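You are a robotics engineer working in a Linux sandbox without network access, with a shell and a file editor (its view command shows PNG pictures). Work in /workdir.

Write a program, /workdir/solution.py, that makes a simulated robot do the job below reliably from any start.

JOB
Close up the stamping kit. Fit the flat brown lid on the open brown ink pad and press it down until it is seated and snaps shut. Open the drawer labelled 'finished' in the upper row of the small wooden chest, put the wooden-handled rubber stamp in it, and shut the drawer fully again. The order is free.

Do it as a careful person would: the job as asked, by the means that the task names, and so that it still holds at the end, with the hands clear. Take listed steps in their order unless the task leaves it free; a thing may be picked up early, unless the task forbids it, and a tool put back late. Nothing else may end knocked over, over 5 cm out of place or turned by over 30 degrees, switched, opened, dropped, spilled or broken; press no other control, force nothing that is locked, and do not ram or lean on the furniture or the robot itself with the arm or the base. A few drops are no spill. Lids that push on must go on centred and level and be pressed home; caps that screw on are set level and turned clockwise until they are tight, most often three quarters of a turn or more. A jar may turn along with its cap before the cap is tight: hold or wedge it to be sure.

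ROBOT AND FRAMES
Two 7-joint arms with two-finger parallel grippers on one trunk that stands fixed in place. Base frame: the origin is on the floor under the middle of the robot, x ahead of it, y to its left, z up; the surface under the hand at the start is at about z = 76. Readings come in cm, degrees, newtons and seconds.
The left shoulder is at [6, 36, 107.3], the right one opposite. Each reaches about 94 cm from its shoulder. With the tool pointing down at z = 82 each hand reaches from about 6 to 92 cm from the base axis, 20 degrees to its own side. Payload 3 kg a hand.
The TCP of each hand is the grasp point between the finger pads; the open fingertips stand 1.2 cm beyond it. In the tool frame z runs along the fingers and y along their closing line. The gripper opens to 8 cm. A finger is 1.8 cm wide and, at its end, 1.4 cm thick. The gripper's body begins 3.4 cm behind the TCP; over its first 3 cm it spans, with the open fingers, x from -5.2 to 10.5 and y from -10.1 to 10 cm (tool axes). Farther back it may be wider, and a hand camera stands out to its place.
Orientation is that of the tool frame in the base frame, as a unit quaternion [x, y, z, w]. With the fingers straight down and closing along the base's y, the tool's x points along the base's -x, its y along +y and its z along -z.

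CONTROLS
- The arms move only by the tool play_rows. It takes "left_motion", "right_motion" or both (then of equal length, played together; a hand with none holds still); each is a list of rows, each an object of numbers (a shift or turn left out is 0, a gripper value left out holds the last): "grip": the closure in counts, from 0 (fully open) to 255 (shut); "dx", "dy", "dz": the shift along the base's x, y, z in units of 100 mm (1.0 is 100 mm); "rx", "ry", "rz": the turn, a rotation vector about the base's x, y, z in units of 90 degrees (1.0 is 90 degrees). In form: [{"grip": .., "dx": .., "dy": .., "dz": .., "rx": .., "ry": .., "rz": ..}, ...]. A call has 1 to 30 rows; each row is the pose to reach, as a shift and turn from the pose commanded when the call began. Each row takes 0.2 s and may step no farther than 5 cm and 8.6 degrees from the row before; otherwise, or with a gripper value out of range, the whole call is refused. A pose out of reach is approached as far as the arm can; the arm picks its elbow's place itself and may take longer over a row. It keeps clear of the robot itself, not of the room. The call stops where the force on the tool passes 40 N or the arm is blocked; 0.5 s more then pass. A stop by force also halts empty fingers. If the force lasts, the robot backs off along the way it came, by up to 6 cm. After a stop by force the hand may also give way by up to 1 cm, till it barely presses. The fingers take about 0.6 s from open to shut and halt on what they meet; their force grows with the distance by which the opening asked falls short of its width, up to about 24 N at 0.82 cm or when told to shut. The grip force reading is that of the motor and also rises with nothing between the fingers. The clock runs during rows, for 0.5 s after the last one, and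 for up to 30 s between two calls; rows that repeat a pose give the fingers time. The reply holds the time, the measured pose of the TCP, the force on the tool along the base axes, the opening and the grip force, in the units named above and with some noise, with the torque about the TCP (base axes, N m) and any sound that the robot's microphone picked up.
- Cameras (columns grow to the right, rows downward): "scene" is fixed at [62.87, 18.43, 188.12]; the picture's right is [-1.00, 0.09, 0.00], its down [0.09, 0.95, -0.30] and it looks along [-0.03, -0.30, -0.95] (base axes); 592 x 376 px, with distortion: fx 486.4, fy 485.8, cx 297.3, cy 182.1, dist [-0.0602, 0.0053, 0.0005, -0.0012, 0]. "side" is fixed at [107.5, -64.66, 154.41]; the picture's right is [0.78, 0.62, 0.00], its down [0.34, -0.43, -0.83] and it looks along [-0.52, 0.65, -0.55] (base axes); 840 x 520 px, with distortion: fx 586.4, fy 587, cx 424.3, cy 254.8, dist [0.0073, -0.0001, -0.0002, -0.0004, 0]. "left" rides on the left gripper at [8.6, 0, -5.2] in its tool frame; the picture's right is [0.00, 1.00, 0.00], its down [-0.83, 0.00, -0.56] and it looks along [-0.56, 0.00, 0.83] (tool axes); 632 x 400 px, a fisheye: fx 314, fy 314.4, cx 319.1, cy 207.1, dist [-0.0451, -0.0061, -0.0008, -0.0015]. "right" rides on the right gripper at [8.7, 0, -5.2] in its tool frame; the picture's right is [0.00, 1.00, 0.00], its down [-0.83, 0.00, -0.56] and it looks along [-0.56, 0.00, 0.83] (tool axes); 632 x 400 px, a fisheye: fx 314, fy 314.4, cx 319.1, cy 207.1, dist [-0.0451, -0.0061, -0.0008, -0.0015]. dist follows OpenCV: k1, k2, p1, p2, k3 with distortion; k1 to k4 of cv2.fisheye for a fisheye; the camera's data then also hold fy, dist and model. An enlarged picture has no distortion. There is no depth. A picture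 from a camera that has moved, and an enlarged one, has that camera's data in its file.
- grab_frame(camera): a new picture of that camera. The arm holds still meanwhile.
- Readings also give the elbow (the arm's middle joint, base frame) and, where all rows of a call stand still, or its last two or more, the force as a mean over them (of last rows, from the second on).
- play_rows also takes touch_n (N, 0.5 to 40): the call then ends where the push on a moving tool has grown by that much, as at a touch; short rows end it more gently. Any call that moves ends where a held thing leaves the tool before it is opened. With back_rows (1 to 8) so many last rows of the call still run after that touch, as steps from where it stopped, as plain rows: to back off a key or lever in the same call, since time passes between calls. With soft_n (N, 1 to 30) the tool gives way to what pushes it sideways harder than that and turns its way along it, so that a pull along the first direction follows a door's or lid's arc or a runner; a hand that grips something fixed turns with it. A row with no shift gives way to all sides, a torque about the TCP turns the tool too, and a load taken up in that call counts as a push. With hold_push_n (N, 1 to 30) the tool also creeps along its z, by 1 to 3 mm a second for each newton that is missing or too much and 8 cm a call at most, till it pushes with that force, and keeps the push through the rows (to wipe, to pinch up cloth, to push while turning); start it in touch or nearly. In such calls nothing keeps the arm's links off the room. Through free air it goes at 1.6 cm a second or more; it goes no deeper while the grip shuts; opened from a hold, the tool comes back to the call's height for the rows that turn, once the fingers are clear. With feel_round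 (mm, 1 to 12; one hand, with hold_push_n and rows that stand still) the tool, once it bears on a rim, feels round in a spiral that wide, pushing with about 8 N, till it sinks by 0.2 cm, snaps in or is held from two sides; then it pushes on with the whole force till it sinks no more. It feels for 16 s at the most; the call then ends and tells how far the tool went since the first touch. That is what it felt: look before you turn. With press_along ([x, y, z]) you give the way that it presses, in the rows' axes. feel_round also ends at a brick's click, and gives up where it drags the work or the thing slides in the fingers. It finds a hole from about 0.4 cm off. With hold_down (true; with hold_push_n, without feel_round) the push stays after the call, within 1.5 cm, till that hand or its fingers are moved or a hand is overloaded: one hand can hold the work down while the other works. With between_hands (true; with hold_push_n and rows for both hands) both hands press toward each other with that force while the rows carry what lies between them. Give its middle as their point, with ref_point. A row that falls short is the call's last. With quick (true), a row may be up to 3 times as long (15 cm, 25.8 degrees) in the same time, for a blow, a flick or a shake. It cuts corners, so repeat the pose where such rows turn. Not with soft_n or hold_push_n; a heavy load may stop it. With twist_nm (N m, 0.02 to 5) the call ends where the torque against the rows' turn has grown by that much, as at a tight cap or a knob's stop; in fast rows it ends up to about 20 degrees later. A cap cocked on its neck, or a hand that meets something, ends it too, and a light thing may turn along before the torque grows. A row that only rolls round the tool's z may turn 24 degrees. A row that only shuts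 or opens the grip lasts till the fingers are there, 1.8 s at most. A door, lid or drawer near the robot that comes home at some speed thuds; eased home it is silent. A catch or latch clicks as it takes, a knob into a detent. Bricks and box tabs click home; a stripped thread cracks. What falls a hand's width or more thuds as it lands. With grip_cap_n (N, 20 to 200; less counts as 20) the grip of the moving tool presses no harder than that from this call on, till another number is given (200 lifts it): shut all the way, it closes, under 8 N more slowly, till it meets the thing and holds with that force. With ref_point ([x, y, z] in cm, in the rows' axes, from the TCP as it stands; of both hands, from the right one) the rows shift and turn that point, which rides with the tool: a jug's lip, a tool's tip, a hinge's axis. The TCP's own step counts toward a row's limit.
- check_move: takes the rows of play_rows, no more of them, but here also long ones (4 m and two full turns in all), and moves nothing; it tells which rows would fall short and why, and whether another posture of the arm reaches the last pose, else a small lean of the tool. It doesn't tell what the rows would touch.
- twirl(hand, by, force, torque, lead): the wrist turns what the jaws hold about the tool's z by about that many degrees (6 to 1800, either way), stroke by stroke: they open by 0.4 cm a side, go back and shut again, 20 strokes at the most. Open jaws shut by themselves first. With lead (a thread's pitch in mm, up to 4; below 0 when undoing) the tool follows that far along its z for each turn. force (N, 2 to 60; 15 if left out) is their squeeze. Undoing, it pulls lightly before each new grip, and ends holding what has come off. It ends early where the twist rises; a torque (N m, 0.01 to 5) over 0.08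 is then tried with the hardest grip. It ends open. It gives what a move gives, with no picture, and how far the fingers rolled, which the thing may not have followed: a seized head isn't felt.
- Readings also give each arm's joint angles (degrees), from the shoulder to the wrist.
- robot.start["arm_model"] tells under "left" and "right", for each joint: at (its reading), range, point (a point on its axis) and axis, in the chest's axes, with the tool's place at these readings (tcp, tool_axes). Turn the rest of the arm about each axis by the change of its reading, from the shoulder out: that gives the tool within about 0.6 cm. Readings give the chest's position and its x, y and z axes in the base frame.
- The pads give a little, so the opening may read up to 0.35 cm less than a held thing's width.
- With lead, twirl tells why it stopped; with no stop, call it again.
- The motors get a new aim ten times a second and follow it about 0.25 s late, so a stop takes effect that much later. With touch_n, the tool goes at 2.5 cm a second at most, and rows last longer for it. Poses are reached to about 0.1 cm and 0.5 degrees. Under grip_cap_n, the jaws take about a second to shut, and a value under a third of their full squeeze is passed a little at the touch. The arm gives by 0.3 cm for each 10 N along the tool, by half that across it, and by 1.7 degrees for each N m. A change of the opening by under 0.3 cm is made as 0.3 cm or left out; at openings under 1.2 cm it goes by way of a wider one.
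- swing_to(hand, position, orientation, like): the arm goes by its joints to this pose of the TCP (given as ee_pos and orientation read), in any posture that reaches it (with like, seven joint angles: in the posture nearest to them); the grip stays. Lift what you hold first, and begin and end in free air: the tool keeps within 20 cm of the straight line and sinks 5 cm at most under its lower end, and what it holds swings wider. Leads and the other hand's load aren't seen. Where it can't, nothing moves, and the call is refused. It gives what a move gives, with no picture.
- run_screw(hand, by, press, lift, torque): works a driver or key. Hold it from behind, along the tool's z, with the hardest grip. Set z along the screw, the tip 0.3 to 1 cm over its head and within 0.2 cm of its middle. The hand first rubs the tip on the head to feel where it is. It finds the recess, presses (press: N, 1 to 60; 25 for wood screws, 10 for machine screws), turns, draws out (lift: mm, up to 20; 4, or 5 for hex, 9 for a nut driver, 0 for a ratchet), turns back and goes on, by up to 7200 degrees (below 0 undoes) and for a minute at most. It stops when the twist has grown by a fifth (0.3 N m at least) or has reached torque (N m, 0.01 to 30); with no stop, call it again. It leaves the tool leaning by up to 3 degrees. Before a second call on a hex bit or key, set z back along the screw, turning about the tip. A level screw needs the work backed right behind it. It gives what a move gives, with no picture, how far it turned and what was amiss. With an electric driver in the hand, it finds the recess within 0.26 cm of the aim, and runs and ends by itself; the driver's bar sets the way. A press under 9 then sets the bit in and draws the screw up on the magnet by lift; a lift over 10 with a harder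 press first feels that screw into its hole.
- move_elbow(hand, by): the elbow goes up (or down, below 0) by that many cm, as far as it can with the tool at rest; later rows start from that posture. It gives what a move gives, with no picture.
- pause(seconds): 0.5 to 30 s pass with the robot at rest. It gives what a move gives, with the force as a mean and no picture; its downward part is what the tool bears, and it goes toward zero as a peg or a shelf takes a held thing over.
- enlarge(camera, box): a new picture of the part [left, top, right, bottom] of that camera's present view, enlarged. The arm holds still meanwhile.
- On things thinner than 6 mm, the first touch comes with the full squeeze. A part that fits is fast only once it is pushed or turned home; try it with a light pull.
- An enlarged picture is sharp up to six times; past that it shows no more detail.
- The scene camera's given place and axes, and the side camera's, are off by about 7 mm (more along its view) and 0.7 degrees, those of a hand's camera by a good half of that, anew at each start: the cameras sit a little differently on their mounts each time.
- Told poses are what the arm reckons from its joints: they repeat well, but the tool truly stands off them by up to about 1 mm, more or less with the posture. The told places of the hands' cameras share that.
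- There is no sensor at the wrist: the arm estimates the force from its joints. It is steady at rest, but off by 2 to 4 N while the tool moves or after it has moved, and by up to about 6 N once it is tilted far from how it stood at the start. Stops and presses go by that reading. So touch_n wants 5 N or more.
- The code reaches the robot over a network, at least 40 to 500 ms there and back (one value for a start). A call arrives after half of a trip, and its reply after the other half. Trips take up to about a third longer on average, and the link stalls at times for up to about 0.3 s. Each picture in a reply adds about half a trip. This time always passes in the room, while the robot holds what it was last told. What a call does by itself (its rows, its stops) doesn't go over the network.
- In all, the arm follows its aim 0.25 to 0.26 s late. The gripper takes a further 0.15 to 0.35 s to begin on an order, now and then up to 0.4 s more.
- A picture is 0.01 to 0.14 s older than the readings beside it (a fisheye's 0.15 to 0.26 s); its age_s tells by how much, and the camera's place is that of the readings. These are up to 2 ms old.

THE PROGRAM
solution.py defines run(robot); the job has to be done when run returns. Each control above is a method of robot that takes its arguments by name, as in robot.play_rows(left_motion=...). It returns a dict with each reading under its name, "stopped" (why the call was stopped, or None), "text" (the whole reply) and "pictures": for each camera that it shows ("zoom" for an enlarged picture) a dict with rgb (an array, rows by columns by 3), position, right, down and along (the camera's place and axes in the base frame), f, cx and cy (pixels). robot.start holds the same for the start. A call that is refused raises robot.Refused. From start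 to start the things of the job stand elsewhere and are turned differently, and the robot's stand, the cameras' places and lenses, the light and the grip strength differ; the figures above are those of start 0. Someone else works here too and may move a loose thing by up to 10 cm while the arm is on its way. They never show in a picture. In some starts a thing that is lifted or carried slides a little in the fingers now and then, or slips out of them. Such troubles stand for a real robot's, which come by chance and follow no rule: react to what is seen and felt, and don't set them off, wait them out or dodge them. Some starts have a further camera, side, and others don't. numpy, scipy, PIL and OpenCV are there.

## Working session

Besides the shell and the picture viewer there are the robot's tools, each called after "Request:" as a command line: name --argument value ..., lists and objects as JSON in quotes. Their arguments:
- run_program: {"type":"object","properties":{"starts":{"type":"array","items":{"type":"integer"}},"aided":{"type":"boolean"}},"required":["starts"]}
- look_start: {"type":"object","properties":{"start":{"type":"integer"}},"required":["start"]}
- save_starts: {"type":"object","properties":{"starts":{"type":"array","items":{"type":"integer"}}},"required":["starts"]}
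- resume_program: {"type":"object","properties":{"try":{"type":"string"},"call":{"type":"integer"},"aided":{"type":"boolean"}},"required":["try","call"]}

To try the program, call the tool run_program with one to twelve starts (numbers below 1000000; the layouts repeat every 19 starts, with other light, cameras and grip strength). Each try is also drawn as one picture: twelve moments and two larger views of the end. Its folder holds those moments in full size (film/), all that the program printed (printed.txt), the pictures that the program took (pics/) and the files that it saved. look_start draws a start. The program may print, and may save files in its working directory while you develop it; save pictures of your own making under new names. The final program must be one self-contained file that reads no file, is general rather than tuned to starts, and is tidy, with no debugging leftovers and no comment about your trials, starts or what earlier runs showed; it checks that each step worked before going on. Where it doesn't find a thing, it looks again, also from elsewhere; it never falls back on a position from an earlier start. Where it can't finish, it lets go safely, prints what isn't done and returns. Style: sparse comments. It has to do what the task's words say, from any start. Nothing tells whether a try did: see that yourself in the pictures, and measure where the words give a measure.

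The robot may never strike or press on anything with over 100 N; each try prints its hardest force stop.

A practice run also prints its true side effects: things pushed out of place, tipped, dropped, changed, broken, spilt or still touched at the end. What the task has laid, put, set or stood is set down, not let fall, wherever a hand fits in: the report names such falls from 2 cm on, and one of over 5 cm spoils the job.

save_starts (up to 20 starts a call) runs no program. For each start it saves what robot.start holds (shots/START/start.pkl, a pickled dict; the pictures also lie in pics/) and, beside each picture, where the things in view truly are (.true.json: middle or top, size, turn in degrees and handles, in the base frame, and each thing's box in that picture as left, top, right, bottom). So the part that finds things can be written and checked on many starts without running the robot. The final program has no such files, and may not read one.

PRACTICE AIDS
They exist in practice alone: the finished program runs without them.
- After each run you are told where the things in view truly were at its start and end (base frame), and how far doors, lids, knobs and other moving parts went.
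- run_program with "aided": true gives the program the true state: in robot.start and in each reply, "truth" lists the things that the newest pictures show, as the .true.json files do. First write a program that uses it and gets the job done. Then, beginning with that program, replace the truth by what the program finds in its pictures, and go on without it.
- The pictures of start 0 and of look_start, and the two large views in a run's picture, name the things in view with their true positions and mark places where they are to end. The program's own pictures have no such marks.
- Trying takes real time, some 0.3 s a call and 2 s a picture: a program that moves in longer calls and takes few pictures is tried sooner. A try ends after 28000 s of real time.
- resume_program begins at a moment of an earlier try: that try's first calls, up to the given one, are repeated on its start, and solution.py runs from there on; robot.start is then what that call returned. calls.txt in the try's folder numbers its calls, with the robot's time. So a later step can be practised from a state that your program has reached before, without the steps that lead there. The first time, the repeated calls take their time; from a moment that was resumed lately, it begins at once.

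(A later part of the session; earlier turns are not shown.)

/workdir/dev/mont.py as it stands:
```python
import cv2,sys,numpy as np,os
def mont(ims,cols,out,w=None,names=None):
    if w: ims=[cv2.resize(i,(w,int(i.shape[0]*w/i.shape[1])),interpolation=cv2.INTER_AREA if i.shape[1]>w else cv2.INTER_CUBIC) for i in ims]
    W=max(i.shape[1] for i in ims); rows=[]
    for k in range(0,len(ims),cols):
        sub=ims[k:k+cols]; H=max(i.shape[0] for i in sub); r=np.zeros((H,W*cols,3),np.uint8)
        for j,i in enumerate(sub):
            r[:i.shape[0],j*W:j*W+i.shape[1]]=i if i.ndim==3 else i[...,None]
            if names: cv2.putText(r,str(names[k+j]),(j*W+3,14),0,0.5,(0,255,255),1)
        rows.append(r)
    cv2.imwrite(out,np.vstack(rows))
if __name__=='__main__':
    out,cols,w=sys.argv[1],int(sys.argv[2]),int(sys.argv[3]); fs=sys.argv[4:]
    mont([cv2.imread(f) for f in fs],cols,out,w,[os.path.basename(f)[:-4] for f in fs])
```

View /workdir/tmp/a.png

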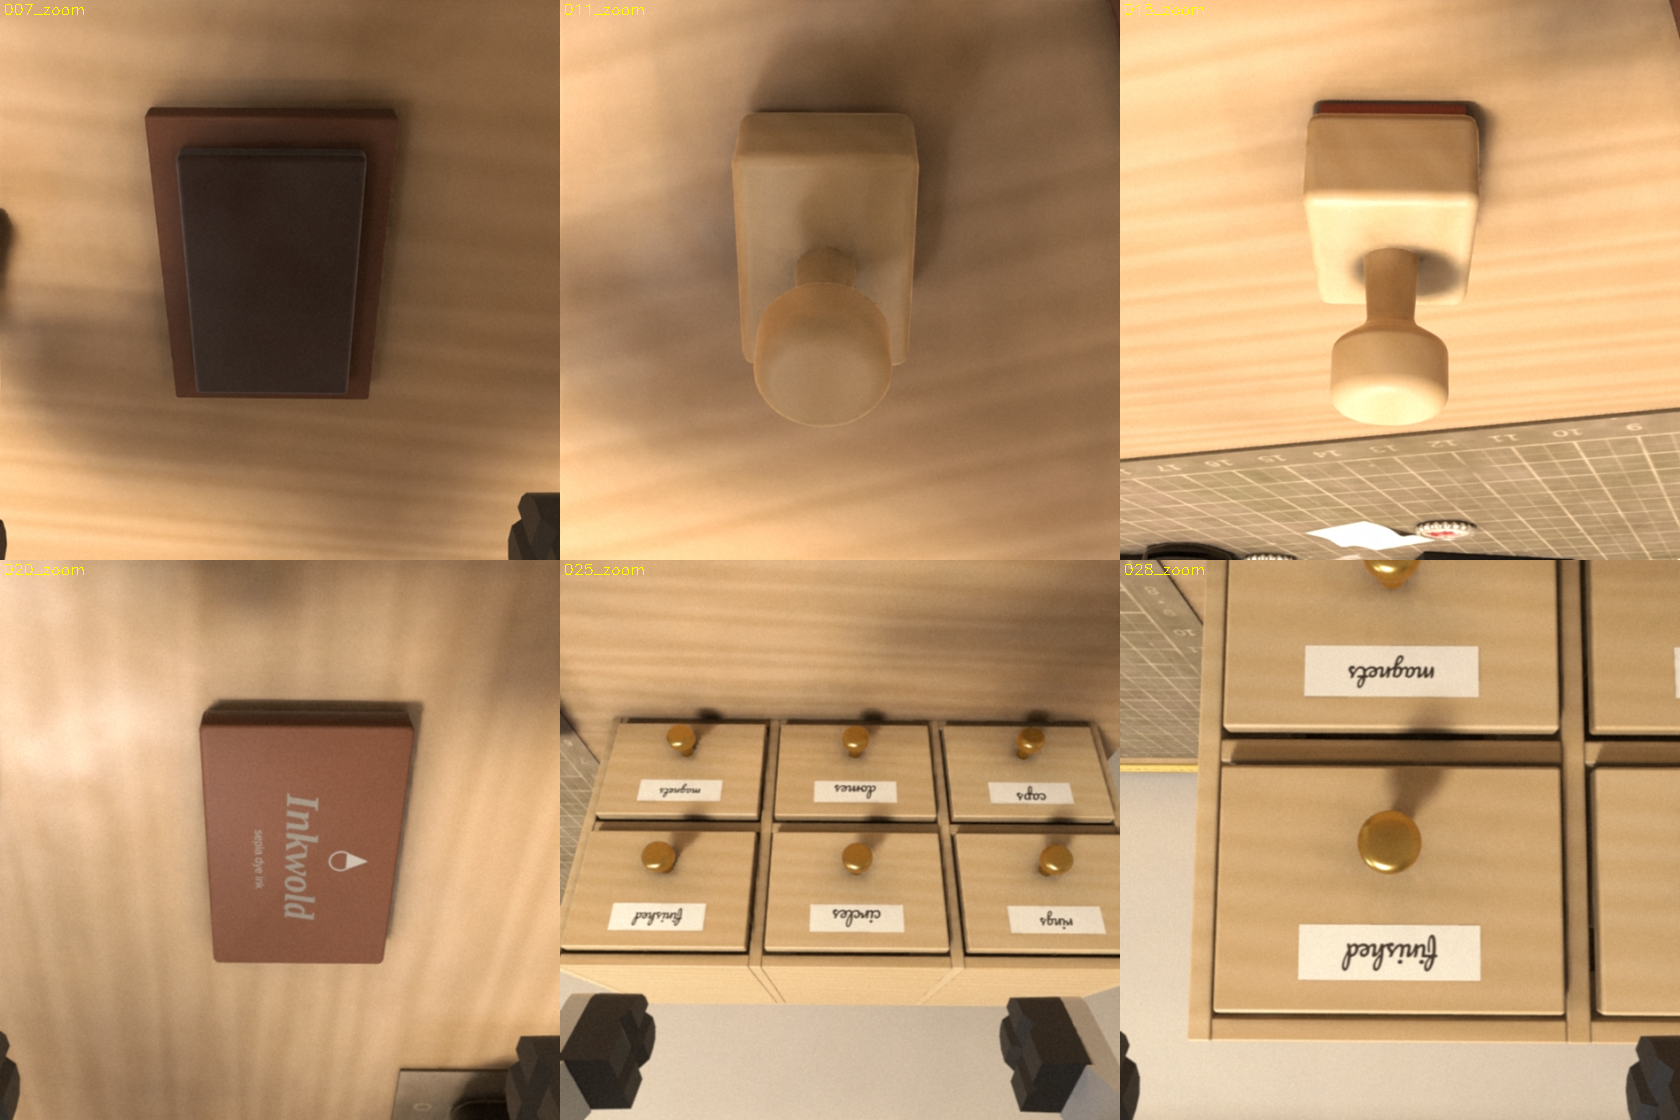

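View /workdir/tmp/b.png

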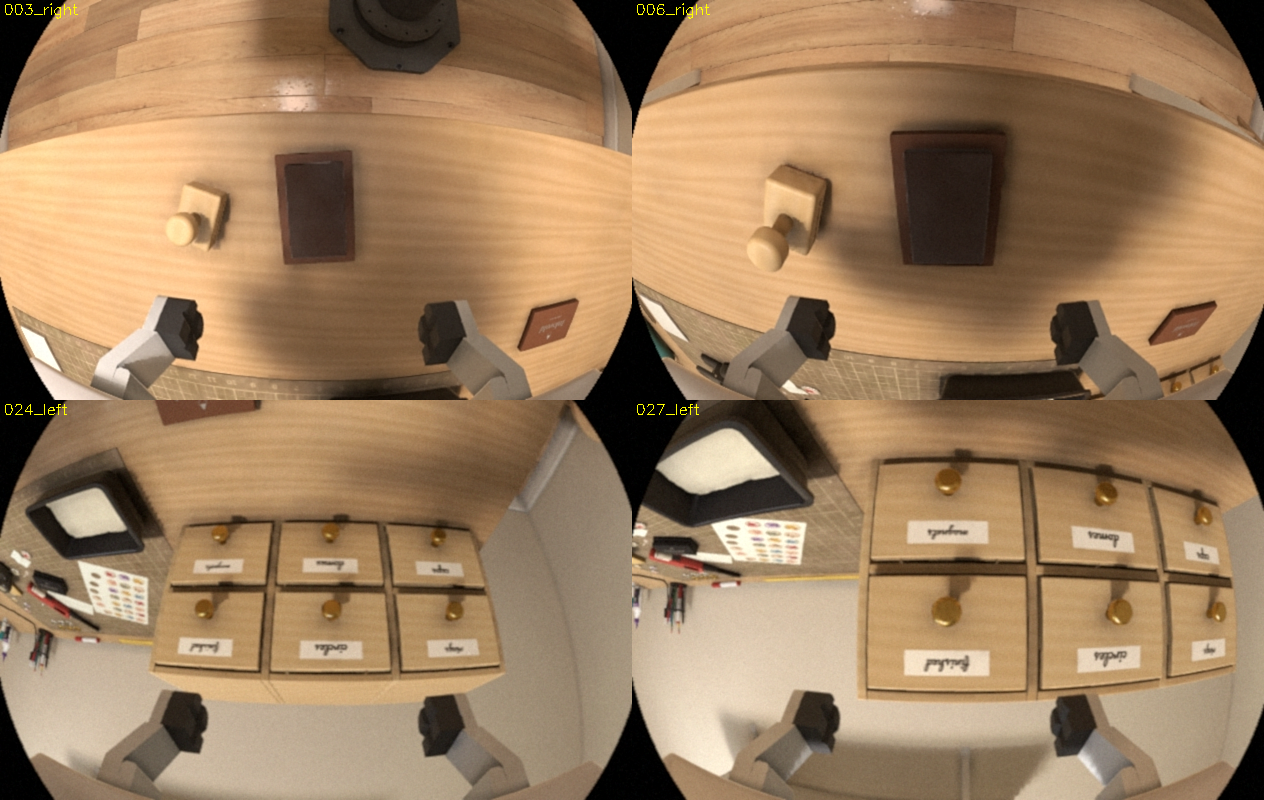

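```bash
cd /workdir; cat > dev/kin.py <<'E'
import numpy as np,pickle
from scipy.spatial.transform import Rotation as Rot
from scipy.optimize import least_squares
st=pickle.load(open('/workdir/shots/0/start.pkl','rb'))
DOWN=np.diag([-1.,1,-1])
def tool(yaw,tilt=0,roll=0):
    return Rot.from_euler('ZY',[yaw,-tilt],degrees=True).as_matrix()@Rot.from_euler('z',roll,degrees=True).as_matrix()@DOWN
def fk(h,q):
    m=st['arm_model'][h]; R=np.eye(3); t=np.zeros(3); pts=[]
    for a,p,ax,qq in zip(m['at'],m['point'],m['axis'],q):
        p=np.array(p); pts.append(R@p+t+[0,0,107.3])
        r=Rot.from_rotvec(np.radians(qq-a)*np.array(ax)).as_matrix()
        t=t+R@(p-r@p); R=R@r
    return R@np.array(m['tcp'])+t+[0,0,107.3], R@np.array(m['tool_axes']).T, pts
def ik(h,p,R,q0,q3=None):
    rg=np.array(st['arm_model'][h]['range'])
    def f(q):
        a,b,_=fk(h,q)
        return np.r_[a-p,Rot.from_matrix(b@R.T).as_rotvec(degrees=True)*.5,(q[2]-(q3 or 0))*0.005]
    r=least_squares(f,np.clip(q0,rg[:,0]+1,rg[:,1]-1),bounds=(rg[:,0],rg[:,1]))
    return r.x,np.linalg.norm(r.fun[:6])
if __name__=='__main__':
    np.set_printoptions(precision=0,suppress=True,linewidth=150)
    print(fk('left',[49.2, 33.9, -29.4, 103.5, -77.4, 7.1, 104.9])[:2])
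    for h in ['left','right']:
      for t,roll in [(50,0),(55,180 if h=='right' else -180)]:
        for p in [(82,3.7),(71,3.7),(72,3.7),(58,3.7),(77,13.7),(58,13.7)]:
            q=np.array(st['arm_model'][h]['at'])
            q,e=ik(h,[55,p[1],105],tool(0),q)
            if roll: q[6]-=180
            for k in np.linspace(0,1,6):
                q,e=ik(h,np.array([55,p[1],105])*(1-k)+k*np.array([*p,89.4]),tool(0,t*k,roll),q)
            print(h,t,roll,p,q,'%.2f'%e,fk(h,q)[2][3])
    for h in ['left','right']:
      for t in (0,10,20):
        for p in [(77,3.7),(72,13.7)]:
          for z in (92.3,104):
            q=np.array(st['arm_model'][h]['at'])
            q,e=ik(h,[*p,z],tool(0,t),q)
            print(h,t,p,z,q,'%.2f'%e)
E
python3 dev/kin.py
```

```text
(array([72.,  4., 95.]), array([[-1.,  0.,  1.],
       [ 0.,  1., -0.],
       [-1.,  0., -1.]]))
left 50 0 (82, 3.7) [ 21.  51.  -0.  78. -79.  16.  93.] 0.00 [ 34.  25. 121.]
left 50 0 (71, 3.7) [  25.   35.    0.  101. -101.   20.  119.] 0.00 [ 29.  25. 128.]
left 50 0 (72, 3.7) [  25.   37.    0.   99. -100.   19.  117.] 0.00 [ 29.  25. 128.]
left 50 0 (58, 3.7) [ -28.   42.   66.  128. -121.   55.  119.] 0.01 [ 31.  40. 128.]
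left 50 0 (77, 13.7) [  14.   39.    0.   95. -108.   11.  117.] 0.00 [ 31.  30. 127.]
left 50 0 (58, 13.7) [ -47.   40.   71.  137. -129.   49.  119.] 0.01 [ 27.  47. 130.]
left 55 -180 (82, 3.7) [ 22.  51.  -0.  77. -94.  18. -73.] 0.00 [ 34.  25. 121.]
left 55 -180 (71, 3.7) [  26.   35.   -0.  102. -112.   23.  -51.] 0.00 [ 28.  25. 128.]
left 55 -180 (72, 3.7) [  26.   37.   -0.  100. -111.   23.  -52.] 0.00 [ 29.  25. 128.]
left 55 -180 (58, 3.7) [  35.   21.   -0.  125. -117.   31.  -38.] 0.00 [ 22.  25. 134.]
left 55 -180 (77, 13.7) [  15.   39.   -0.   95. -122.   15.  -48.] 0.00 [ 31.  29. 127.]
left 55 -180 (58, 13.7) [  25.   15.   -0.  133. -134.   28.  -28.] 0.00 [ 21.  29. 136.]
right 50 0 (82, 3.7) [ 27.  57.  -0.  68. -69.  22.  86.] 0.00 [ 34. -22. 117.]
right 50 0 (71, 3.7) [ 32.  40.  -0.  94. -89.  24. 111.] 0.00 [ 29. -22. 126.]
right 50 0 (72, 3.7) [ 31.  42.  -0.  92. -88.  23. 109.] 0.00 [ 29. -22. 125.]
right 50 0 (58, 3.7) [ 92.  45. -60. 118. -66.   0. 119.] 0.01 [ 12. -11. 127.]
right 50 0 (77, 13.7) [ 37.  60.  -0.  62. -65.  30.  87.] 0.00 [ 31. -17. 116.]
right 50 0 (58, 13.7) [ 47.  35.  -0. 102. -84.  34. 118.] 0.00 [ 23. -18. 128.]
right 55 180 (82, 3.7) [ 27.  57.  -0.  68. -82.  22. -82.] 0.00 [ 34. -22. 117.]
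right 55 180 (71, 3.7) [  32.   40.   -0.   94. -100.   26.  -59.] 0.00 [ 29. -22. 126.]
right 55 180 (72, 3.7) [ 32.  42.  -0.  92. -99.  26. -61.] 0.00 [ 29. -22. 125.]
right 55 180 (58, 3.7) [  41.   26.   -0.  117. -105.   34.  -45.] 0.00 [ 22. -22. 132.]
right 55 180 (77, 13.7) [ 37.  60.  -0.  63. -75.  31. -84.] 0.00 [ 31. -17. 116.]
right 55 180 (58, 13.7) [ 48.  35.  -0. 102. -92.  38. -55.] 0.00 [ 23. -17. 128.]
left 0 (77, 3.7) 92.3 [24. 54.  0. 57. -0. 69. 24.] 0.00
left 0 (77, 3.7) 104 [24. 53.  0. 41. -0. 85. 24.] 0.00
left 0 (72, 13.7) 92.3 [19. 35.  0. 91.  0. 55. 19.] 0.00
left 0 (72, 13.7) 104 [19. 28.  0. 84. -0. 68. 19.] 0.00
left 10 (77, 3.7) 92.3 [25. 46.  0. 73. -5. 52. 28.] 0.00
left 10 (77, 3.7) 104 [25. 41.  0. 65. -5. 65. 27.] 0.00
left 10 (72, 13.7) 92.3 [ 19.  31.   0. 100.  -5.  40.  23.] 0.00
left 10 (72, 13.7) 104 [19. 22.  0. 95. -4. 53. 22.] 0.00
left 20 (77, 3.7) 92.3 [ 25.  42.  -0.  84. -14.  37.  36.] 0.00
left 20 (77, 3.7) 104 [ 26.  35.   0.  79. -11.  49.  32.] 0.00
left 20 (72, 13.7) 92.3 [ 19.  28.   0. 108. -15.  26.  31.] 0.00
left 20 (72, 13.7) 104 [ 20.  19.   0. 104. -11.  39.  27.] 0.00
right 0 (77, 3.7) 92.3 [29. 71. -0. 27.  0. 82. 29.] 0.67
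right 0 (77, 3.7) 104 [29. 62. -0. 27.  0. 89. 29.] 2.11
right 0 (72, 13.7) 92.3 [37. 71. -0. 27.  0. 80. 37.] 1.69
right 0 (72, 13.7) 104 [37. 62. -0. 27.  0. 87. 37.] 3.10
right 10 (77, 3.7) 92.3 [30. 56.  0. 56. -6. 60. 33.] 0.00
right 10 (77, 3.7) 104 [30. 54.  0. 42. -5. 75. 31.] 0.00
right 10 (72, 13.7) 92.3 [38. 63.  0. 43. -7. 66. 41.] 0.00
right 10 (72, 13.7) 104 [40. 63. -5. 27. -2. 82. 38.] 0.70
right 20 (77, 3.7) 92.3 [ 31.  50.   0.  70. -15.  44.  40.] 0.00
right 20 (77, 3.7) 104 [ 31.  43.   0.  64. -12.  56.  36.] 0.00
right 20 (72, 13.7) 92.3 [ 39.  54.   0.  61. -16.  50.  48.] 0.00
right 20 (72, 13.7) 104 [ 39.  49.   0.  53. -14.  62.  44.] 0.00
```

```bash
cd /workdir; cat > dev/mech_base.py <<'E'
import numpy as np, time
from scipy.spatial.transform import Rotation as Rot
DOWN=np.diag([-1.,1,-1])
def tool(yaw,tilt=0,roll=0):
    return Rot.from_euler('ZYZ',[yaw,-tilt,roll],degrees=True).as_matrix()@DOWN
def cnt(w): return int(round(255*(1-w/8)))
class B:
    def __init__(s,r): s.r=r; s.last=r.start; s.T={}; s.note(r.start)
    def note(s,r):
        for t in r.get('truth',[]): s.T[t['name']]=t
        return r
    def pose(s,h): return np.array(s.last[h+'_ee_pos']),Rot.from_quat(s.last[h+'_orientation']).as_matrix()
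    def play(s,h,rows,tag='',**kw):
        L=s.last=s.note(s.r.play_rows(**{h+'_motion':rows},**kw))
        extra={k:v for k,v in L.items() if not k.startswith(('left_','right_','chest','text','truth','pictures','clock','stopped','left joints','right joints'))}
        print(tag,h,L[h+'_ee_pos'],L[h+'_orientation'],'F',L[h+'_ft_force'],'T',L[h+'_torque'],'op',L[h+'_opening'],L[h+'_grip_force'],L['stopped'],np.round(L[h+'_joint angles']).astype(int).tolist(),extra)
        return L
    def move(s,h,p,R=None,grip=None,step=4.,tag='move',**kw):
        while True:
            p0,R0=s.pose(h)
            d=np.array(p)-p0; rv=Rot.from_matrix((R0 if R is None else R)@R0.T).as_rotvec(degrees=True)
            n=int(max(1,np.ceil(np.linalg.norm(d)/step),np.ceil(np.linalg.norm(rv)/8)))
            rows=[]
            for i in list(range(1,min(n,29)+1))+[min(n,29)]:
                a=d*i/n/10;b=rv*i/n/90
                row=dict(dx=a[0],dy=a[1],dz=a[2],rx=b[0],ry=b[1],rz=b[2])
                if grip is not None: row['grip']=grip
                rows.append({k:float(v) for k,v in row.items()})
            L=s.play(h,rows,tag,**kw)
            if n<=29 or L['stopped']: return L
    def grip(s,h,g,**kw): return s.play(h,[dict(grip=g)]*4,'grip',**kw)
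    def pic(s,h): return s.note(s.r.grab_frame(camera=h))
    def look(s,h,target,dist,yaw,tilt,roll=0):
        R=tool(yaw,tilt,roll); al=R@np.array([-.56,0,.83])
        s.move(h,np.array(target)-al*dist-R@np.array([8.6,0,-5.2]),R)
        return s.pic(h)
    def show(s,*names):
        for n in names: print('   TRUE',{k:v for k,v in s.T.get(n,{}).items() if k in('name','centre','yaw','tilt','now','foot_top_z')})
def wrap(a,c=0,m=180): return (a-c+m/2)%m-m/2+c
E
cat dev/mech_base.py > solution.py; cat >> solution.py <<'E'
def run(robot):
    b=B(robot); h='right'
    b.move('left',[45,35,120])
    b.look(h,[65,5,77],22,90,0)
    lid=b.T['ink pad lid']; pad=b.T['dye ink pad']
    ly=wrap(lid['yaw'],45); py=wrap(pad['yaw'],10)
    c=np.array(lid['centre'])
    b.move(h,[c[0],c[1],82],tool(ly)); b.pic(h)
    b.move(h,[c[0],c[1],76.5],step=.4,touch_n=6,tag='table')
    p,_=b.pose(h)
    b.move(h,p+[0,0,.2]); b.grip(h,255); b.pic(h)
    b.move(h,p+[0,0,5],step=1.5); b.pic(h); b.show('ink pad lid')
    c=np.array(pad['centre']); R=tool(py)
    b.move(h,[c[0],c[1],85]-R[:,0]*5,R,step=3); b.pic(h)
    b.move(h,[c[0],c[1],81],R,step=3); b.pic(h)
    b.move(h,[c[0],c[1],79.2],R,step=3); b.pic(h); b.show('ink pad lid','dye ink pad')
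    b.move(h,[c[0],c[1],77.3],R,step=.15,touch_n=6,tag='seat'); b.pic(h); b.show('ink pad lid','dye ink pad')
    for f in (8,14,20,28):
        L=b.play(h,[dict(dx=0)]*8,'press%d'%f,hold_push_n=f)
    print(L['text'])
    b.pic(h); b.show('ink pad lid','dye ink pad')
    b.grip(h,0); b.move(h,[c[0],c[1],86]); b.pic(h); b.show('ink pad lid','dye ink pad')
    b.move(h,[45,-35,115],tool(0))
    h='left'
    k=np.array(b.T['finished drawer']['handles'][0])
    b.move(h,[55,15,112],tool(0,0,-100))
    b.move(h,[55,15,112],tool(0,0,-180))
    R=tool(0,55,-180)
    b.move(h,k+[-22,0,6],R); b.pic(h)
    b.move(h,k+[-10,0,0],R); b.pic(h)
    b.move(h,k+[-4,0,0],R,grip=cnt(5)); b.pic(h)
    b.move(h,k,R,step=1,touch_n=6); b.grip(h,255); b.pic(h)
    for i in range(4):
        b.move(h,k+[-3*(i+1)+.1,0,0],R,step=.5,tag='pull',touch_n=15); b.show('finished drawer')
    b.pic(h); b.pic('side'); b.show('finished drawer','finished drawer tray')
    b.grip(h,cnt(5)); b.move(h,k+[-18,0,3],R); b.pic(h)
    b.move(h,k+[-22,0,20],tool(0,0,-180))
    b.move(h,k+[-22,0,20],tool(0,0,-90),grip=0)
    b.move(h,k+[-22,0,20],tool(0,0,0))
    b.look(h,k+[-4,0,0],25,0,0);b.pic('side')
E
```

```text
(no output)
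```

Request:
run_program --starts '[0]' --aided true

```text
start 0: the program ran to its end; ended at 79 s after 54 calls; force stops 0; side effects: none; picture: runs/003_start0/film.png
truly, at the start (base frame, cm): dye ink pad middle [50.0, -25.1, 76.6], turned 4.0 degrees; finished drawer middle [90.1, 3.7, 89.1], slid to 0.0 (shut 0.0, open 12.0); rubber stamp middle [50.4, -34.9, 78.9], turned 161.0 degrees
truly, at the end (base frame, cm): dye ink pad middle [50.3, -25.2, 76.6], turned 4.0 degrees; finished drawer middle [78.2, 3.7, 89.1], slid to 11.88 (shut 0.0, open 12.0); rubber stamp middle [50.5, -34.9, 78.9], turned 161.0 degrees; finished drawer tray top [79.5, 3.7, 87.1], turned -90.0 degrees; circles drawer middle [90.1, 16.5, 89.1], slid to 0.0 (shut 0.0, open 12.0); magnets drawer middle [90.1, 3.7, 79.5], slid to 0.0 (shut 0.0, open 12.0); findings chest middle [92.9, 16.5, 86.0], turned -90.0 degrees; domes drawer middle [90.1, 16.5, 79.5], slid to 0.0 (shut 0.0, open 12.0); powder tray middle [77.5, -16.2, 78.3], turned -90.0 degrees; rings drawer middle [90.1, 29.3, 89.1], slid to 0.0 (shut 0.0, open 12.0); ink pad lid middle [50.3, -25.2, 77.3], turned -176.0 degrees; caps drawer middle [90.1, 29.3, 79.5], slid to 0.0 (shut 0.0, open 12.0)
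truly, parts that move: finished drawer slides from 0 (shut) to 120 (open) mm: 0 at the start, 0 to 118.8 on the way, 118.8 at the end; magnets drawer slides from 0 (shut) to 120 (open) mm: 0 at the start, 0 to 0 on the way, 0 at the end; circles drawer slides from 0 (shut) to 120 (open) mm: 0 at the start, 0 to 0 on the way, 0 at the end; domes drawer slides from 0 (shut) to 120 (open) mm: 0 at the start, 0 to 0 on the way, 0 at the end; rings drawer slides from 0 (shut) to 120 (open) mm: 0 at the start, 0 to 0 on the way, 0 at the end; caps drawer slides from 0 (shut) to 120 (open) mm: 0 at the start, 0 to 0 on the way, 0 at the end
 2.4, 0.3] T [-0.5, 0.01, -0.21] op 8.01 0.1 None [34, 37, -10, 99, -109, 18, -50] {}
move left [77.99, 3.7, 89.4] [0.887, -0.001, 0.463, -0.003] F [1.4, 4.4, 0.4] T [-0.65, 0.11, -0.28] op 5.0 0.1 None [30, 45, -10, 86, -98, 15, -62] {}
move left [81.99, 3.73, 89.37] [0.887, 0.0, 0.462, 0.0] F [1.2, 2.5, -0.3] T [-0.44, 0.14, -0.1] op 5.0 0.1 None [27, 52, -8, 77, -90, 14, -73] {}
grip left [81.99, 3.73, 89.37] [0.887, 0.0, 0.462, 0.0] F [1.2, 2.8, -0.2] T [-0.43, 0.13, -0.11] op 1.9 24.2 None [27, 52, -8, 77, -90, 14, -73] {}
pull left [79.15, 3.72, 89.41] [0.887, 0.0, 0.462, 0.002] F [1.0, 5.2, -0.4] T [-0.32, 0.06, -0.19] op 1.9 23.9 None [30, 47, -10, 84, -96, 14, -64] {}
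   TRUE {'name': 'finished drawer', 'centre': [87.3, 3.7, 89.1], 'now': 2.84}
pull left [76.11, 3.73, 89.38] [0.887, 0.001, 0.462, 0.001] F [1.4, 4.3, 1.0] T [-0.49, -0.01, -0.09] op 1.9 23.9 None [32, 43, -11, 90, -102, 16, -57] {}
   TRUE {'name': 'finished drawer', 'centre': [84.2, 3.7, 89.1], 'now': 5.88}
pull left [73.11, 3.73, 89.4] [0.887, 0.001, 0.462, 0.0] F [1.5, 6.8, 0.2] T [-0.6, 0.03, -0.1] op 1.9 24.1 None [34, 39, -11, 97, -107, 18, -51] {}
   TRUE {'name': 'finished drawer', 'centre': [81.2, 3.7, 89.1], 'now': 8.88}
pull left [70.11, 3.72, 89.37] [0.887, -0.002, 0.463, -0.001] F [0.2, 5.9, -0.8] T [-0.28, -0.11, 0.23] op 1.92 23.7 None [36, 35, -10, 103, -111, 20, -47] {}
   TRUE {'name': 'finished drawer', 'centre': [78.3, 3.7, 89.1], 'now': 11.87}
   TRUE {'name': 'finished drawer', 'centre': [78.3, 3.7, 89.1], 'now': 11.87}
   TRUE {'name': 'finished drawer tray', 'yaw': -90.0}
grip left [70.1, 3.72, 89.37] [0.887, -0.002, 0.463, -0.002] F [1.0, 0.9, -1.4] T [-0.19, -0.1, 0.09] op 5.02 0.1 None [36, 35, -10, 103, -111, 20, -47] {}
move left [63.94, 3.57, 92.46] [0.888, -0.003, 0.46, 0.0] F [1.0, 2.2, 1.3] T [-0.37, 0.21, -0.05] op 5.02 0.0 None [39, 24, -10, 115, -111, 23, -46] {}
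move left [60.04, 3.63, 109.4] [1.0, 0.003, -0.002, -0.001] F [1.4, 0.8, 1.2] T [-0.2, 0.36, -0.16] op 5.02 0.1 None [20, 14, 12, 97, -3, 69, -147] {}
move left [60.01, 3.72, 109.4] [0.708, 0.707, -0.001, -0.003] F [1.3, 0.4, 1.5] T [-0.15, 0.11, -0.18] op 8.01 0.0 None [26, 14, 5, 97, -1, 70, -58] {}
move left [60.01, 3.7, 109.42] [-0.001, 1.0, 0.001, 0.001] F [1.0, 0.0, 1.0] T [-0.01, 0.14, 0.0] op 8.01 0.0 None [32, 13, -1, 98, 0, 69, 31] {}
move left [72.56, 3.66, 104.88] [0.0, 1.0, 0.002, -0.002] F [1.9, -0.1, 0.2] T [0.0, 0.33, -0.03] op 8.01 0.1 None [27, 38, -2, 66, 1, 76, 25] {}
```

```bash
cd /workdir; R=runs/003_start0; grep -v -E '^(left_|right_|chest|clock)' $R/printed.txt | head -42 | cut -c1-330; ls $R/pics/*.png | xargs -n1 basename | tr '\n' ' '
```

```text
move left [44.97, 34.94, 119.98] [0.0, 1.0, 0.0, 0.001] F [2.1, 0.1, 2.0] T [-0.06, 0.34, 0.04] op 8.01 0.1 None [8, -31, -5, 130, -3, 81, 4] {}
move right [64.97, 1.23, 89.99] [0.708, -0.706, 0.0, -0.001] F [0.8, 0.9, 0.2] T [-0.17, 0.04, -0.14] op 8.01 0.1 None [18, 38, 18, 91, -14, 53, -50] {}
move right [65.02, 5.01, 82.06] [-0.707, 0.707, 0.001, 0.0] F [1.4, 1.2, 1.6] T [0.0, 0.16, 0.07] op 8.01 0.0 None [22, 50, 16, 84, -16, 49, -47] {}
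table right [65.07, 4.98, 77.31] [-0.707, 0.707, 0.0, 0.0] F [-0.1, -0.3, 0.8] T [0.1, -0.05, 0.03] op 8.01 0.0 stopped in row 14 (right hand): the force on the tool changed by as much as was asked; the commanded pose now lies on the row's line, as far along as the tool got [23, 55, 15, 82, -17, 46, -46] {}
move right [65.02, 4.99, 77.52] [-0.707, 0.707, 0.001, 0.0] F [0.6, 0.0, -0.4] T [0.03, 0.03, -0.03] op 8.01 0.1 None [23, 54, 15, 82, -17, 46, -46] {}
grip right [65.03, 4.98, 77.5] [-0.706, 0.708, 0.001, 0.0] F [0.6, 0.0, -0.4] T [0.02, 0.03, 0.0] op 6.0 24.0 None [23, 54, 15, 82, -17, 46, -46] {}
move right [65.05, 5.01, 82.36] [-0.706, 0.708, 0.001, 0.0] F [0.4, 0.5, -1.4] T [0.0, -0.11, -0.04] op 6.0 24.3 None [22, 49, 16, 84, -16, 50, -47] {}
   TRUE {'name': 'ink pad lid', 'centre': [65.0, 5.0, 81.4], 'yaw': -90.0, 'tilt': 0, 'foot_top_z': [80.9, 81.9]}
move right [54.97, -24.76, 84.99] [-0.034, 0.999, 0.0, 0.0] F [2.0, 2.8, 0.9] T [-0.25, 0.18, -0.24] op 6.0 23.9 None [13, 15, 0, 137, 0, 28, 9] {}
move right [49.99, -25.07, 81.02] [-0.035, 0.999, 0.0, -0.001] F [1.5, -0.2, 1.3] T [0.14, 0.0, 0.0] op 6.0 24.1 None [14, 16, 0, 146, 0, 19, 10] {}
move right [50.04, -25.07, 79.2] [-0.035, 0.999, 0.0, 0.0] F [-0.3, -0.3, 0.4] T [0.0, -0.16, -0.05] op 6.0 24.1 None [14, 19, 0, 145, 0, 16, 10] {}
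   TRUE {'name': 'ink pad lid', 'centre': [50.0, -25.1, 78.2], 'yaw': -176.0, 'tilt': 0, 'foot_top_z': [77.7, 78.8]}
   TRUE {'name': 'dye ink pad', 'centre': [50.0, -25.1, 76.6], 'yaw': 4.0, 'tilt': 0, 'foot_top_z': [76.0, 77.3]}
seat right [50.05, -25.09, 78.46] [-0.034, 0.999, -0.004, 0.0] F [-1.6, 2.0, 2.5] T [-0.54, -0.26, -0.07] op 6.0 24.0 stopped in row 8 (right hand): the force on the tool changed by as much as was asked; the commanded pose now lies on the row's line, as far along as the tool got [15, 20, -1, 145, 0, 15, 10] {}
   TRUE {'name': 'ink pad lid', 'centre': [50.1, -25.2, 77.5], 'yaw': -176.0, 'tilt': 1, 'foot_top_z': [76.9, 78.1]}
   TRUE {'name': 'dye ink pad', 'centre': [50.1, -25.2, 76.6], 'yaw': 4.0, 'tilt': 0, 'foot_top_z': [76.0, 77.3]}
press8 right [50.07, -25.14, 78.36] [-0.034, 0.999, -0.007, 0.001] F [-0.2, 2.2, 7.8] T [-0.8, -0.17, -0.01] op 6.0 24.2 None [15, 20, -1, 145, -1, 15, 11] {}
press14 right [50.11, -25.15, 78.32] [-0.033, 0.999, -0.01, 0.002] F [-1.8, 1.7, 13.3] T [-1.01, -0.22, -0.14] op 6.0 23.5 None [16, 21, -2, 145, -2, 15, 12] {}
press20 right [50.17, -25.16, 78.24] [-0.032, 0.999, -0.012, 0.003] F [-2.2, 0.9, 19.7] T [-1.17, -0.18, -0.17] op 6.0 24.1 None [17, 21, -3, 144, -2, 15, 12] {'heard': 'snap'}
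press28 right [50.26, -25.13, 78.24] [-0.032, 0.999, -0.012, 0.004] F [-4.1, 0.7, 27.1] T [-1.23, -0.17, -0.18] op 6.0 23.6 None [17, 21, -3, 144, -2, 15, 12] {}
right joints allow a turn about the tool's z of: [160.0, -270.0]
   TRUE {'name': 'ink pad lid', 'centre': [50.3, -25.2, 77.3], 'yaw': -176.0, 'tilt': 2, 'foot_top_z': [76.7, 77.9]}
   TRUE {'name': 'dye ink pad', 'centre': [50.3, -25.2, 76.7], 'yaw': 4.0, 'tilt': 1, 'foot_top_z': [76.0, 77.4]}
grip right [50.27, -25.13, 78.28] [-0.032, 0.999, -0.012, 0.003] F [-0.8, 1.1, 1.2] T [-0.38, -0.14, -0.13] op 8.01 0.1 None [17, 21, -3, 144, -2, 15, 12] {}
move right [49.7, -25.08, 84.77] [-0.037, 0.999, -0.003, 0.0] F [0.6, -0.1, -0.4] T [-0.03, 0.07, -0.13] op 8.01 0.0 None [15, 9, -1, 147, 0, 24, 10] {}
   TRUE {'name': 'ink pad lid', 'centre': [50.3, -25.2, 77.3], 'yaw': -176.0, 'tilt': 0, 'foot_top_z': [76.7, 77.8]}
   TRUE {'name': 'dye ink pad', 'centre': [50.3, -25.2, 76.6], 'yaw': 4.0, 'tilt': 0, 'foot_top_z': [76.0, 77.3]}
move right [45.0, -35.0, 115.05] [0.001, 1.0, 0.004, -0.001] F [0.9, -0.2, -0.2] T [-0.1, 0.1, -0.15] op 8.01 0.0 None [8, -31, -6, 137, -2, 74, 4] {}
move left [55.04, 14.97, 111.99] [0.767, 0.642, 0.001, 0.001] F [1.3, 1.0, 1.2] T [-0.28, 0.21, -0.02] op 8.01 0.0 None [29, -4, -5, 116, 0, 68, -77] {}
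move left [54.96, 15.02, 111.99] [1.0, 0.001, 0.001, -0.003] F [0.5, -0.3, 1.4] T [0.06, -0.03, -0.1] op 8.01 0.0 None [30, -4, -7, 116, -1, 68, -156] {}
move left [60.02, 3.7, 95.4] [0.887, 0.0, 0.461, 0.002] F [1.9, 1.6, 0.8] T [-0.47, 0.19, -0.02] op 8.01 0.0 None [42, 16, -10, 123, -108, 25, -48] {}
move left [71.99, 3.78, 89.44] [0.888, 0.001, 0.46, 0.002] F [1.1, 2.4, 0.3] T [-0.5, 0.01, -0.21] op 8.01 0.1 None [34, 37, -10, 99, -109, 18, -50] {}
move left [77.99, 3.7, 89.4] [0.887, -0.001, 0.463, -0.003] F [1.4, 4.4, 0.4] T [-0.65, 0.11, -0.28] op 5.0 0.1 None [30, 45, -10, 86, -98, 15, -62] {}
move left [81.99, 3.73, 89.37] [0.887, 0.0, 0.462, 0.0] F [1.2, 2.5, -0.3] T [-0.44, 0.14, -0.1] op 5.0 0.1 None [27, 52, -8, 77, -90, 14, -73] {}
grip left [81.99, 3.73, 89.37] [0.887, 0.0, 0.462, 0.0] F [1.2, 2.8, -0.2] T [-0.43, 0.13, -0.11] op 1.9 24.2 None [27, 52, -8, 77, -90, 14, -73] {}
pull left [79.15, 3.72, 89.41] [0.887, 0.0, 0.462, 0.002] F [1.0, 5.2, -0.4] T [-0.32, 0.06, -0.19] op 1.9 23.9 None [30, 47, -10, 84, -96, 14, -64] {}
   TRUE {'name': 'finished drawer', 'centre': [87.3, 3.7, 89.1], 'now': 2.84}
pull left [76.11, 3.73, 89.38] [0.887, 0.001, 0.462, 0.001] F [1.4, 4.3, 1.0] T [-0.49, -0.01, -0.09] op 1.9 23.9 None [32, 43, -11, 90, -102, 16, -57] {}
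   TRUE {'name': 'finished drawer', 'centre': [84.2, 3.7, 89.1], 'now': 5.88}
pull left [73.11, 3.73, 89.4] [0.887, 0.001, 0.462, 0.0] F [1.5, 6.8, 0.2] T [-0.6, 0.03, -0.1] op 1.9 24.1 None [34, 39, -11, 97, -107, 18, -51] {}
   TRUE {'name': 'finished drawer', 'centre': [81.2, 3.7, 89.1], 'now': 8.88}
pull left [70.11, 3.72, 89.37] [0.887, -0.002, 0.463, -0.001] F [0.2, 5.9, -0.8] T [-0.28, -0.11, 0.23] op 1.92 23.7 None [36, 35, -10, 103, -111, 20, -47] {}
000_left.png 000_right.png 000_scene.png 000_side.png 004_right.png 006_right.png 011_right.png 013_right.png 016_right.png 018_right.png 020_right.png 023_right.png 029_right.png 033_right.png 040_left.png 042_left.png 044_left.png 048_left.png 054_left.png 055_side.png 059_left.png 065_left.png 066_side.png 
```

```bash
cd /workdir; P=runs/003_start0/pics; python3 dev/mont.py tmp/a.png 3 560 $P/011_right.png $P/016_right.png $P/018_right.png $P/020_right.png $P/029_right.png $P/033_right.png $P/040_left.png $P/044_left.png $P/054_left.png $P/055_side.png $P/065_left.png $P/066_side.png
```

```text
(no output)
```

View /workdir/tmp/a.png

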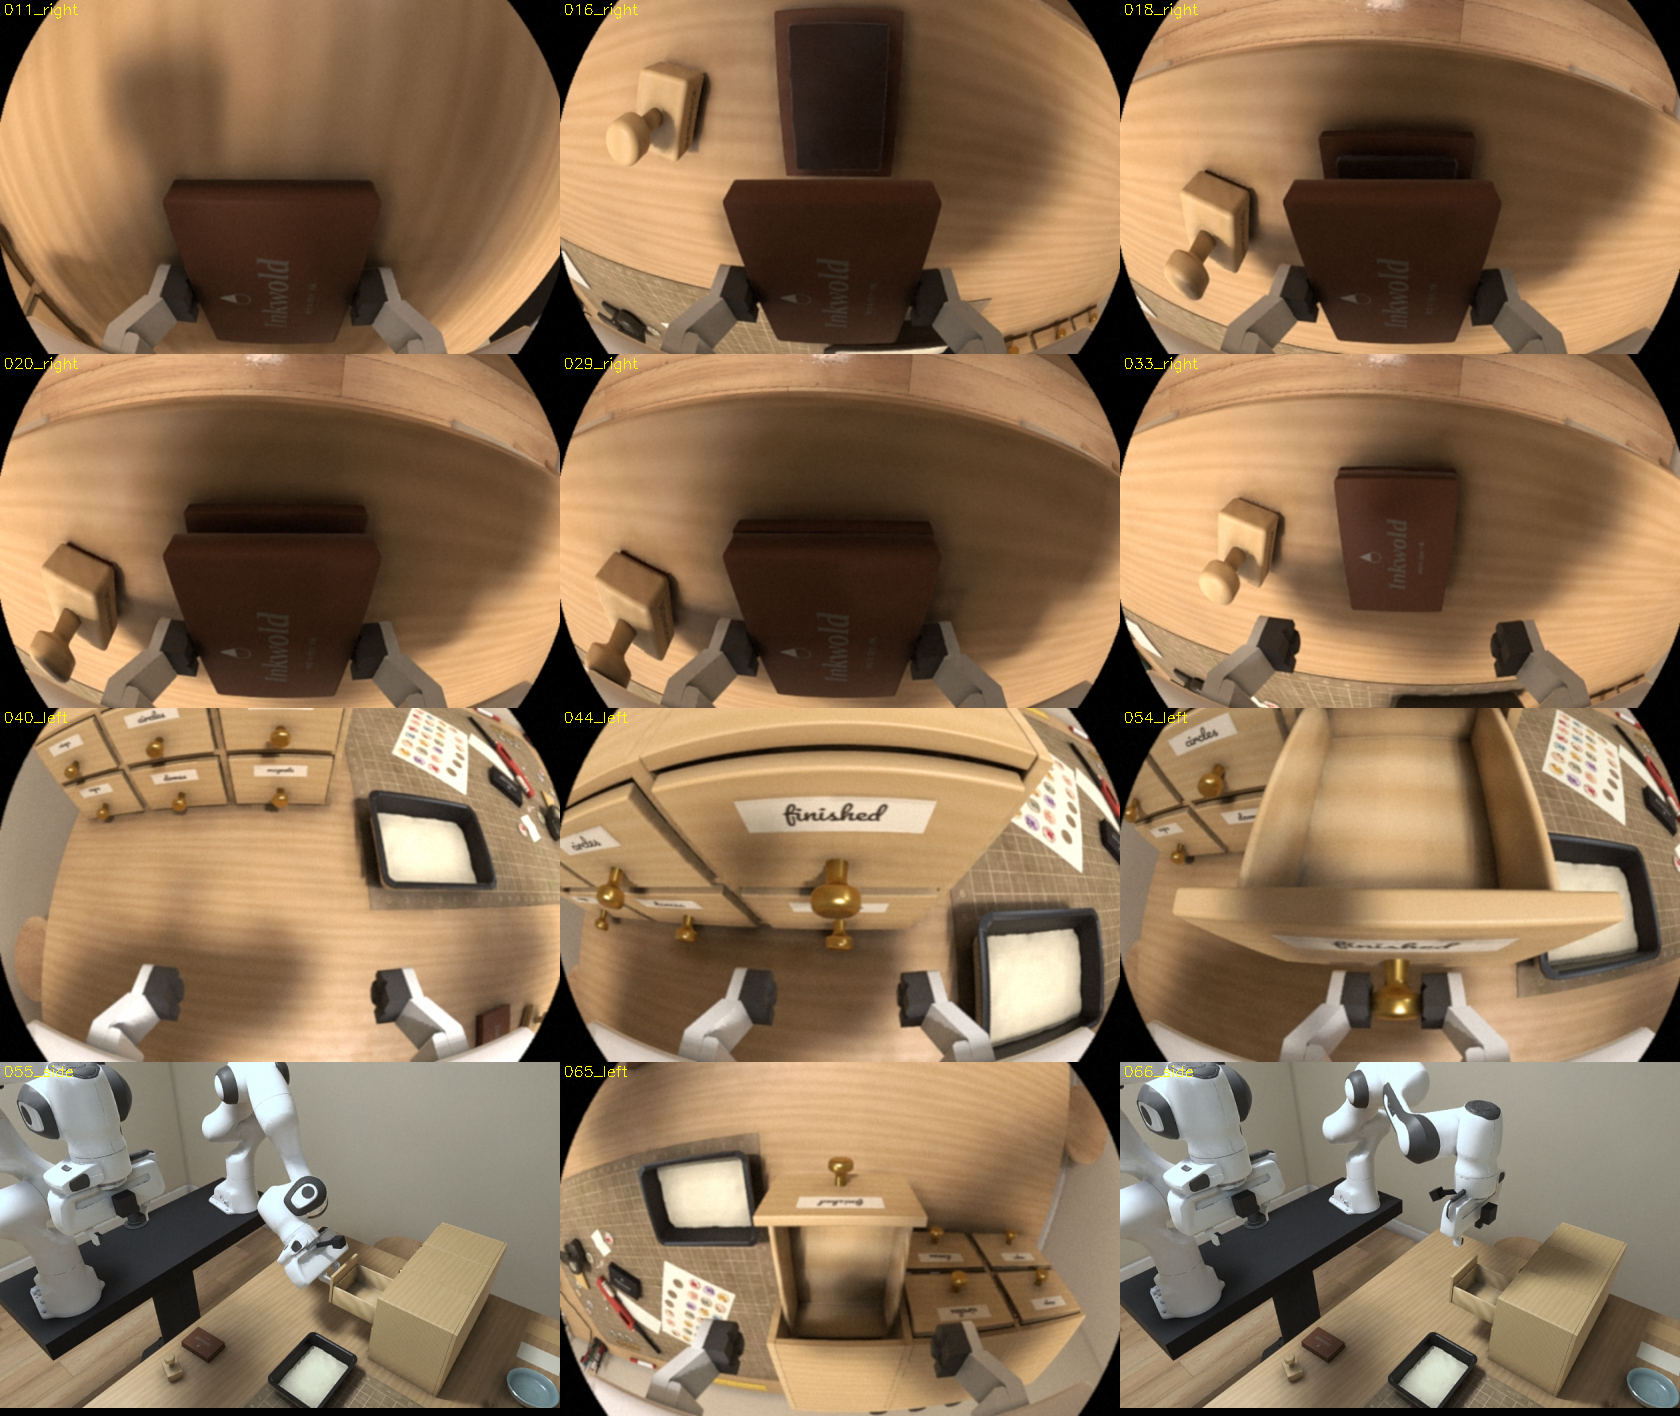

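```bash
cd /workdir; python3 - <<'E'
import pickle,numpy as np
from scipy.spatial.transform import Rotation as Rot
for s in range(0,19,2):
    st=pickle.load(open(f'shots/{s}/start.pkl','rb'))
    for h in ['left']:
        p=st['pictures'][h]; R=Rot.from_quat(st[h+'_orientation']).as_matrix()
        print(s,p['rgb'].shape,p['f'],p['cx'],p['cy'],p['dist'],p['model'],np.round(R.T@(p['position']-st[h+'_ee_pos']),2),np.round(R.T@p['along'],3))
E
cat dev/mech_base.py > solution.py; cat >> solution.py <<'E'
import pickle
def run(robot):
    b=B(robot); data=[]
    def keep(tag,h,r):
        data.append(dict(tag=tag,hand=h,pic=list(r['pictures'].values())[0],truth=dict(b.T),pos=b.last[h+'_ee_pos'],quat=b.last[h+'_orientation']))
        print(tag,[(n,b.T[n]['centre']) for n in ('dye ink pad','rubber stamp','ink pad lid') if n in b.T])
    b.move('left',[52,18,116],tool(0,-15)); b.move('right',[52,-24,116],tool(0,-15))
    keep('survey','left',b.pic('left')); keep('survey','right',b.pic('right'))
    b.move('right',[40,-42,118],tool(0))
    h='left'
    k=np.array(b.T['finished drawer']['handles'][0])
    b.move(h,k+[-12.5,12.8,18.7],tool(0,12)); keep('chest',h,b.pic(h))
    keep('chestzoom',h,robot.enlarge(camera=h,box=[130,130,510,290]))
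    c=np.array(b.T['ink pad lid']['centre'])
    for yaw,dist in [(0,26),(-70,17),(70,17),(0,15)]:
        c=np.array(b.T['ink pad lid']['centre'])
        keep('lid',h,b.look(h,c,dist,yaw,0))
    b.move(h,[45,20,105]);b.move(h,[40,42,118],tool(0))
    h='right'
    c=np.array(b.T['rubber stamp']['centre'])
    b.move(h,[c[0],c[1],105])
    for yaw,dist in [(0,26),(40,17)]:
        c=np.array(b.T['rubber stamp']['centre'])
        keep('stamp',h,b.look(h,c,dist,yaw,0))
    for yaw,dist in [(0,26),(-30,18)]:
        c=np.array(b.T['dye ink pad']['centre'])
        keep('pad',h,b.look(h,c,dist,yaw,0))
    pickle.dump(data,open('data.pkl','wb'))
E
```

```text
0 (400, 632, 3) 314.0 319.1 207.1 [-0.0451 -0.0061 -0.0008 -0.0015] fisheye [ 8.61 -0.11 -5.27] [-0.562  0.     0.827]
2 (400, 632, 3) 314.0 319.1 207.1 [-0.0451 -0.0061 -0.0008 -0.0015] fisheye [ 8.68  0.07 -5.27] [-0.562  0.001  0.827]
4 (400, 632, 3) 314.0 319.1 207.1 [-0.0451 -0.0061 -0.0008 -0.0015] fisheye [ 8.58 -0.04 -5.28] [-0.562  0.     0.827]
6 (400, 632, 3) 314.0 319.1 207.1 [-0.0451 -0.0061 -0.0008 -0.0015] fisheye [ 8.7  -0.06 -5.29] [-0.561  0.001  0.828]
8 (400, 632, 3) 314.0 319.1 207.1 [-0.0451 -0.0061 -0.0008 -0.0015] fisheye [ 8.54  0.   -5.29] [-0.562 -0.001  0.827]
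10 (400, 632, 3) 314.0 319.1 207.1 [-0.0451 -0.0061 -0.0008 -0.0015] fisheye [ 8.75 -0.02 -5.28] [-0.562 -0.001  0.827]
12 (400, 632, 3) 314.0 319.1 207.1 [-0.0451 -0.0061 -0.0008 -0.0015] fisheye [ 8.7   0.13 -5.27] [-0.562  0.     0.827]
14 (400, 632, 3) 314.0 319.1 207.1 [-0.0451 -0.0061 -0.0008 -0.0015] fisheye [ 8.73 -0.06 -5.26] [-0.562 -0.001  0.827]
16 (400, 632, 3) 314.0 319.1 207.1 [-0.0451 -0.0061 -0.0008 -0.0015] fisheye [ 8.53  0.03 -5.29] [-0.563  0.001  0.827]
18 (400, 632, 3) 314.0 319.1 207.1 [-0.0451 -0.0061 -0.0008 -0.0015] fisheye [ 8.63 -0.09 -5.27] [-0.563 -0.002  0.826]
```

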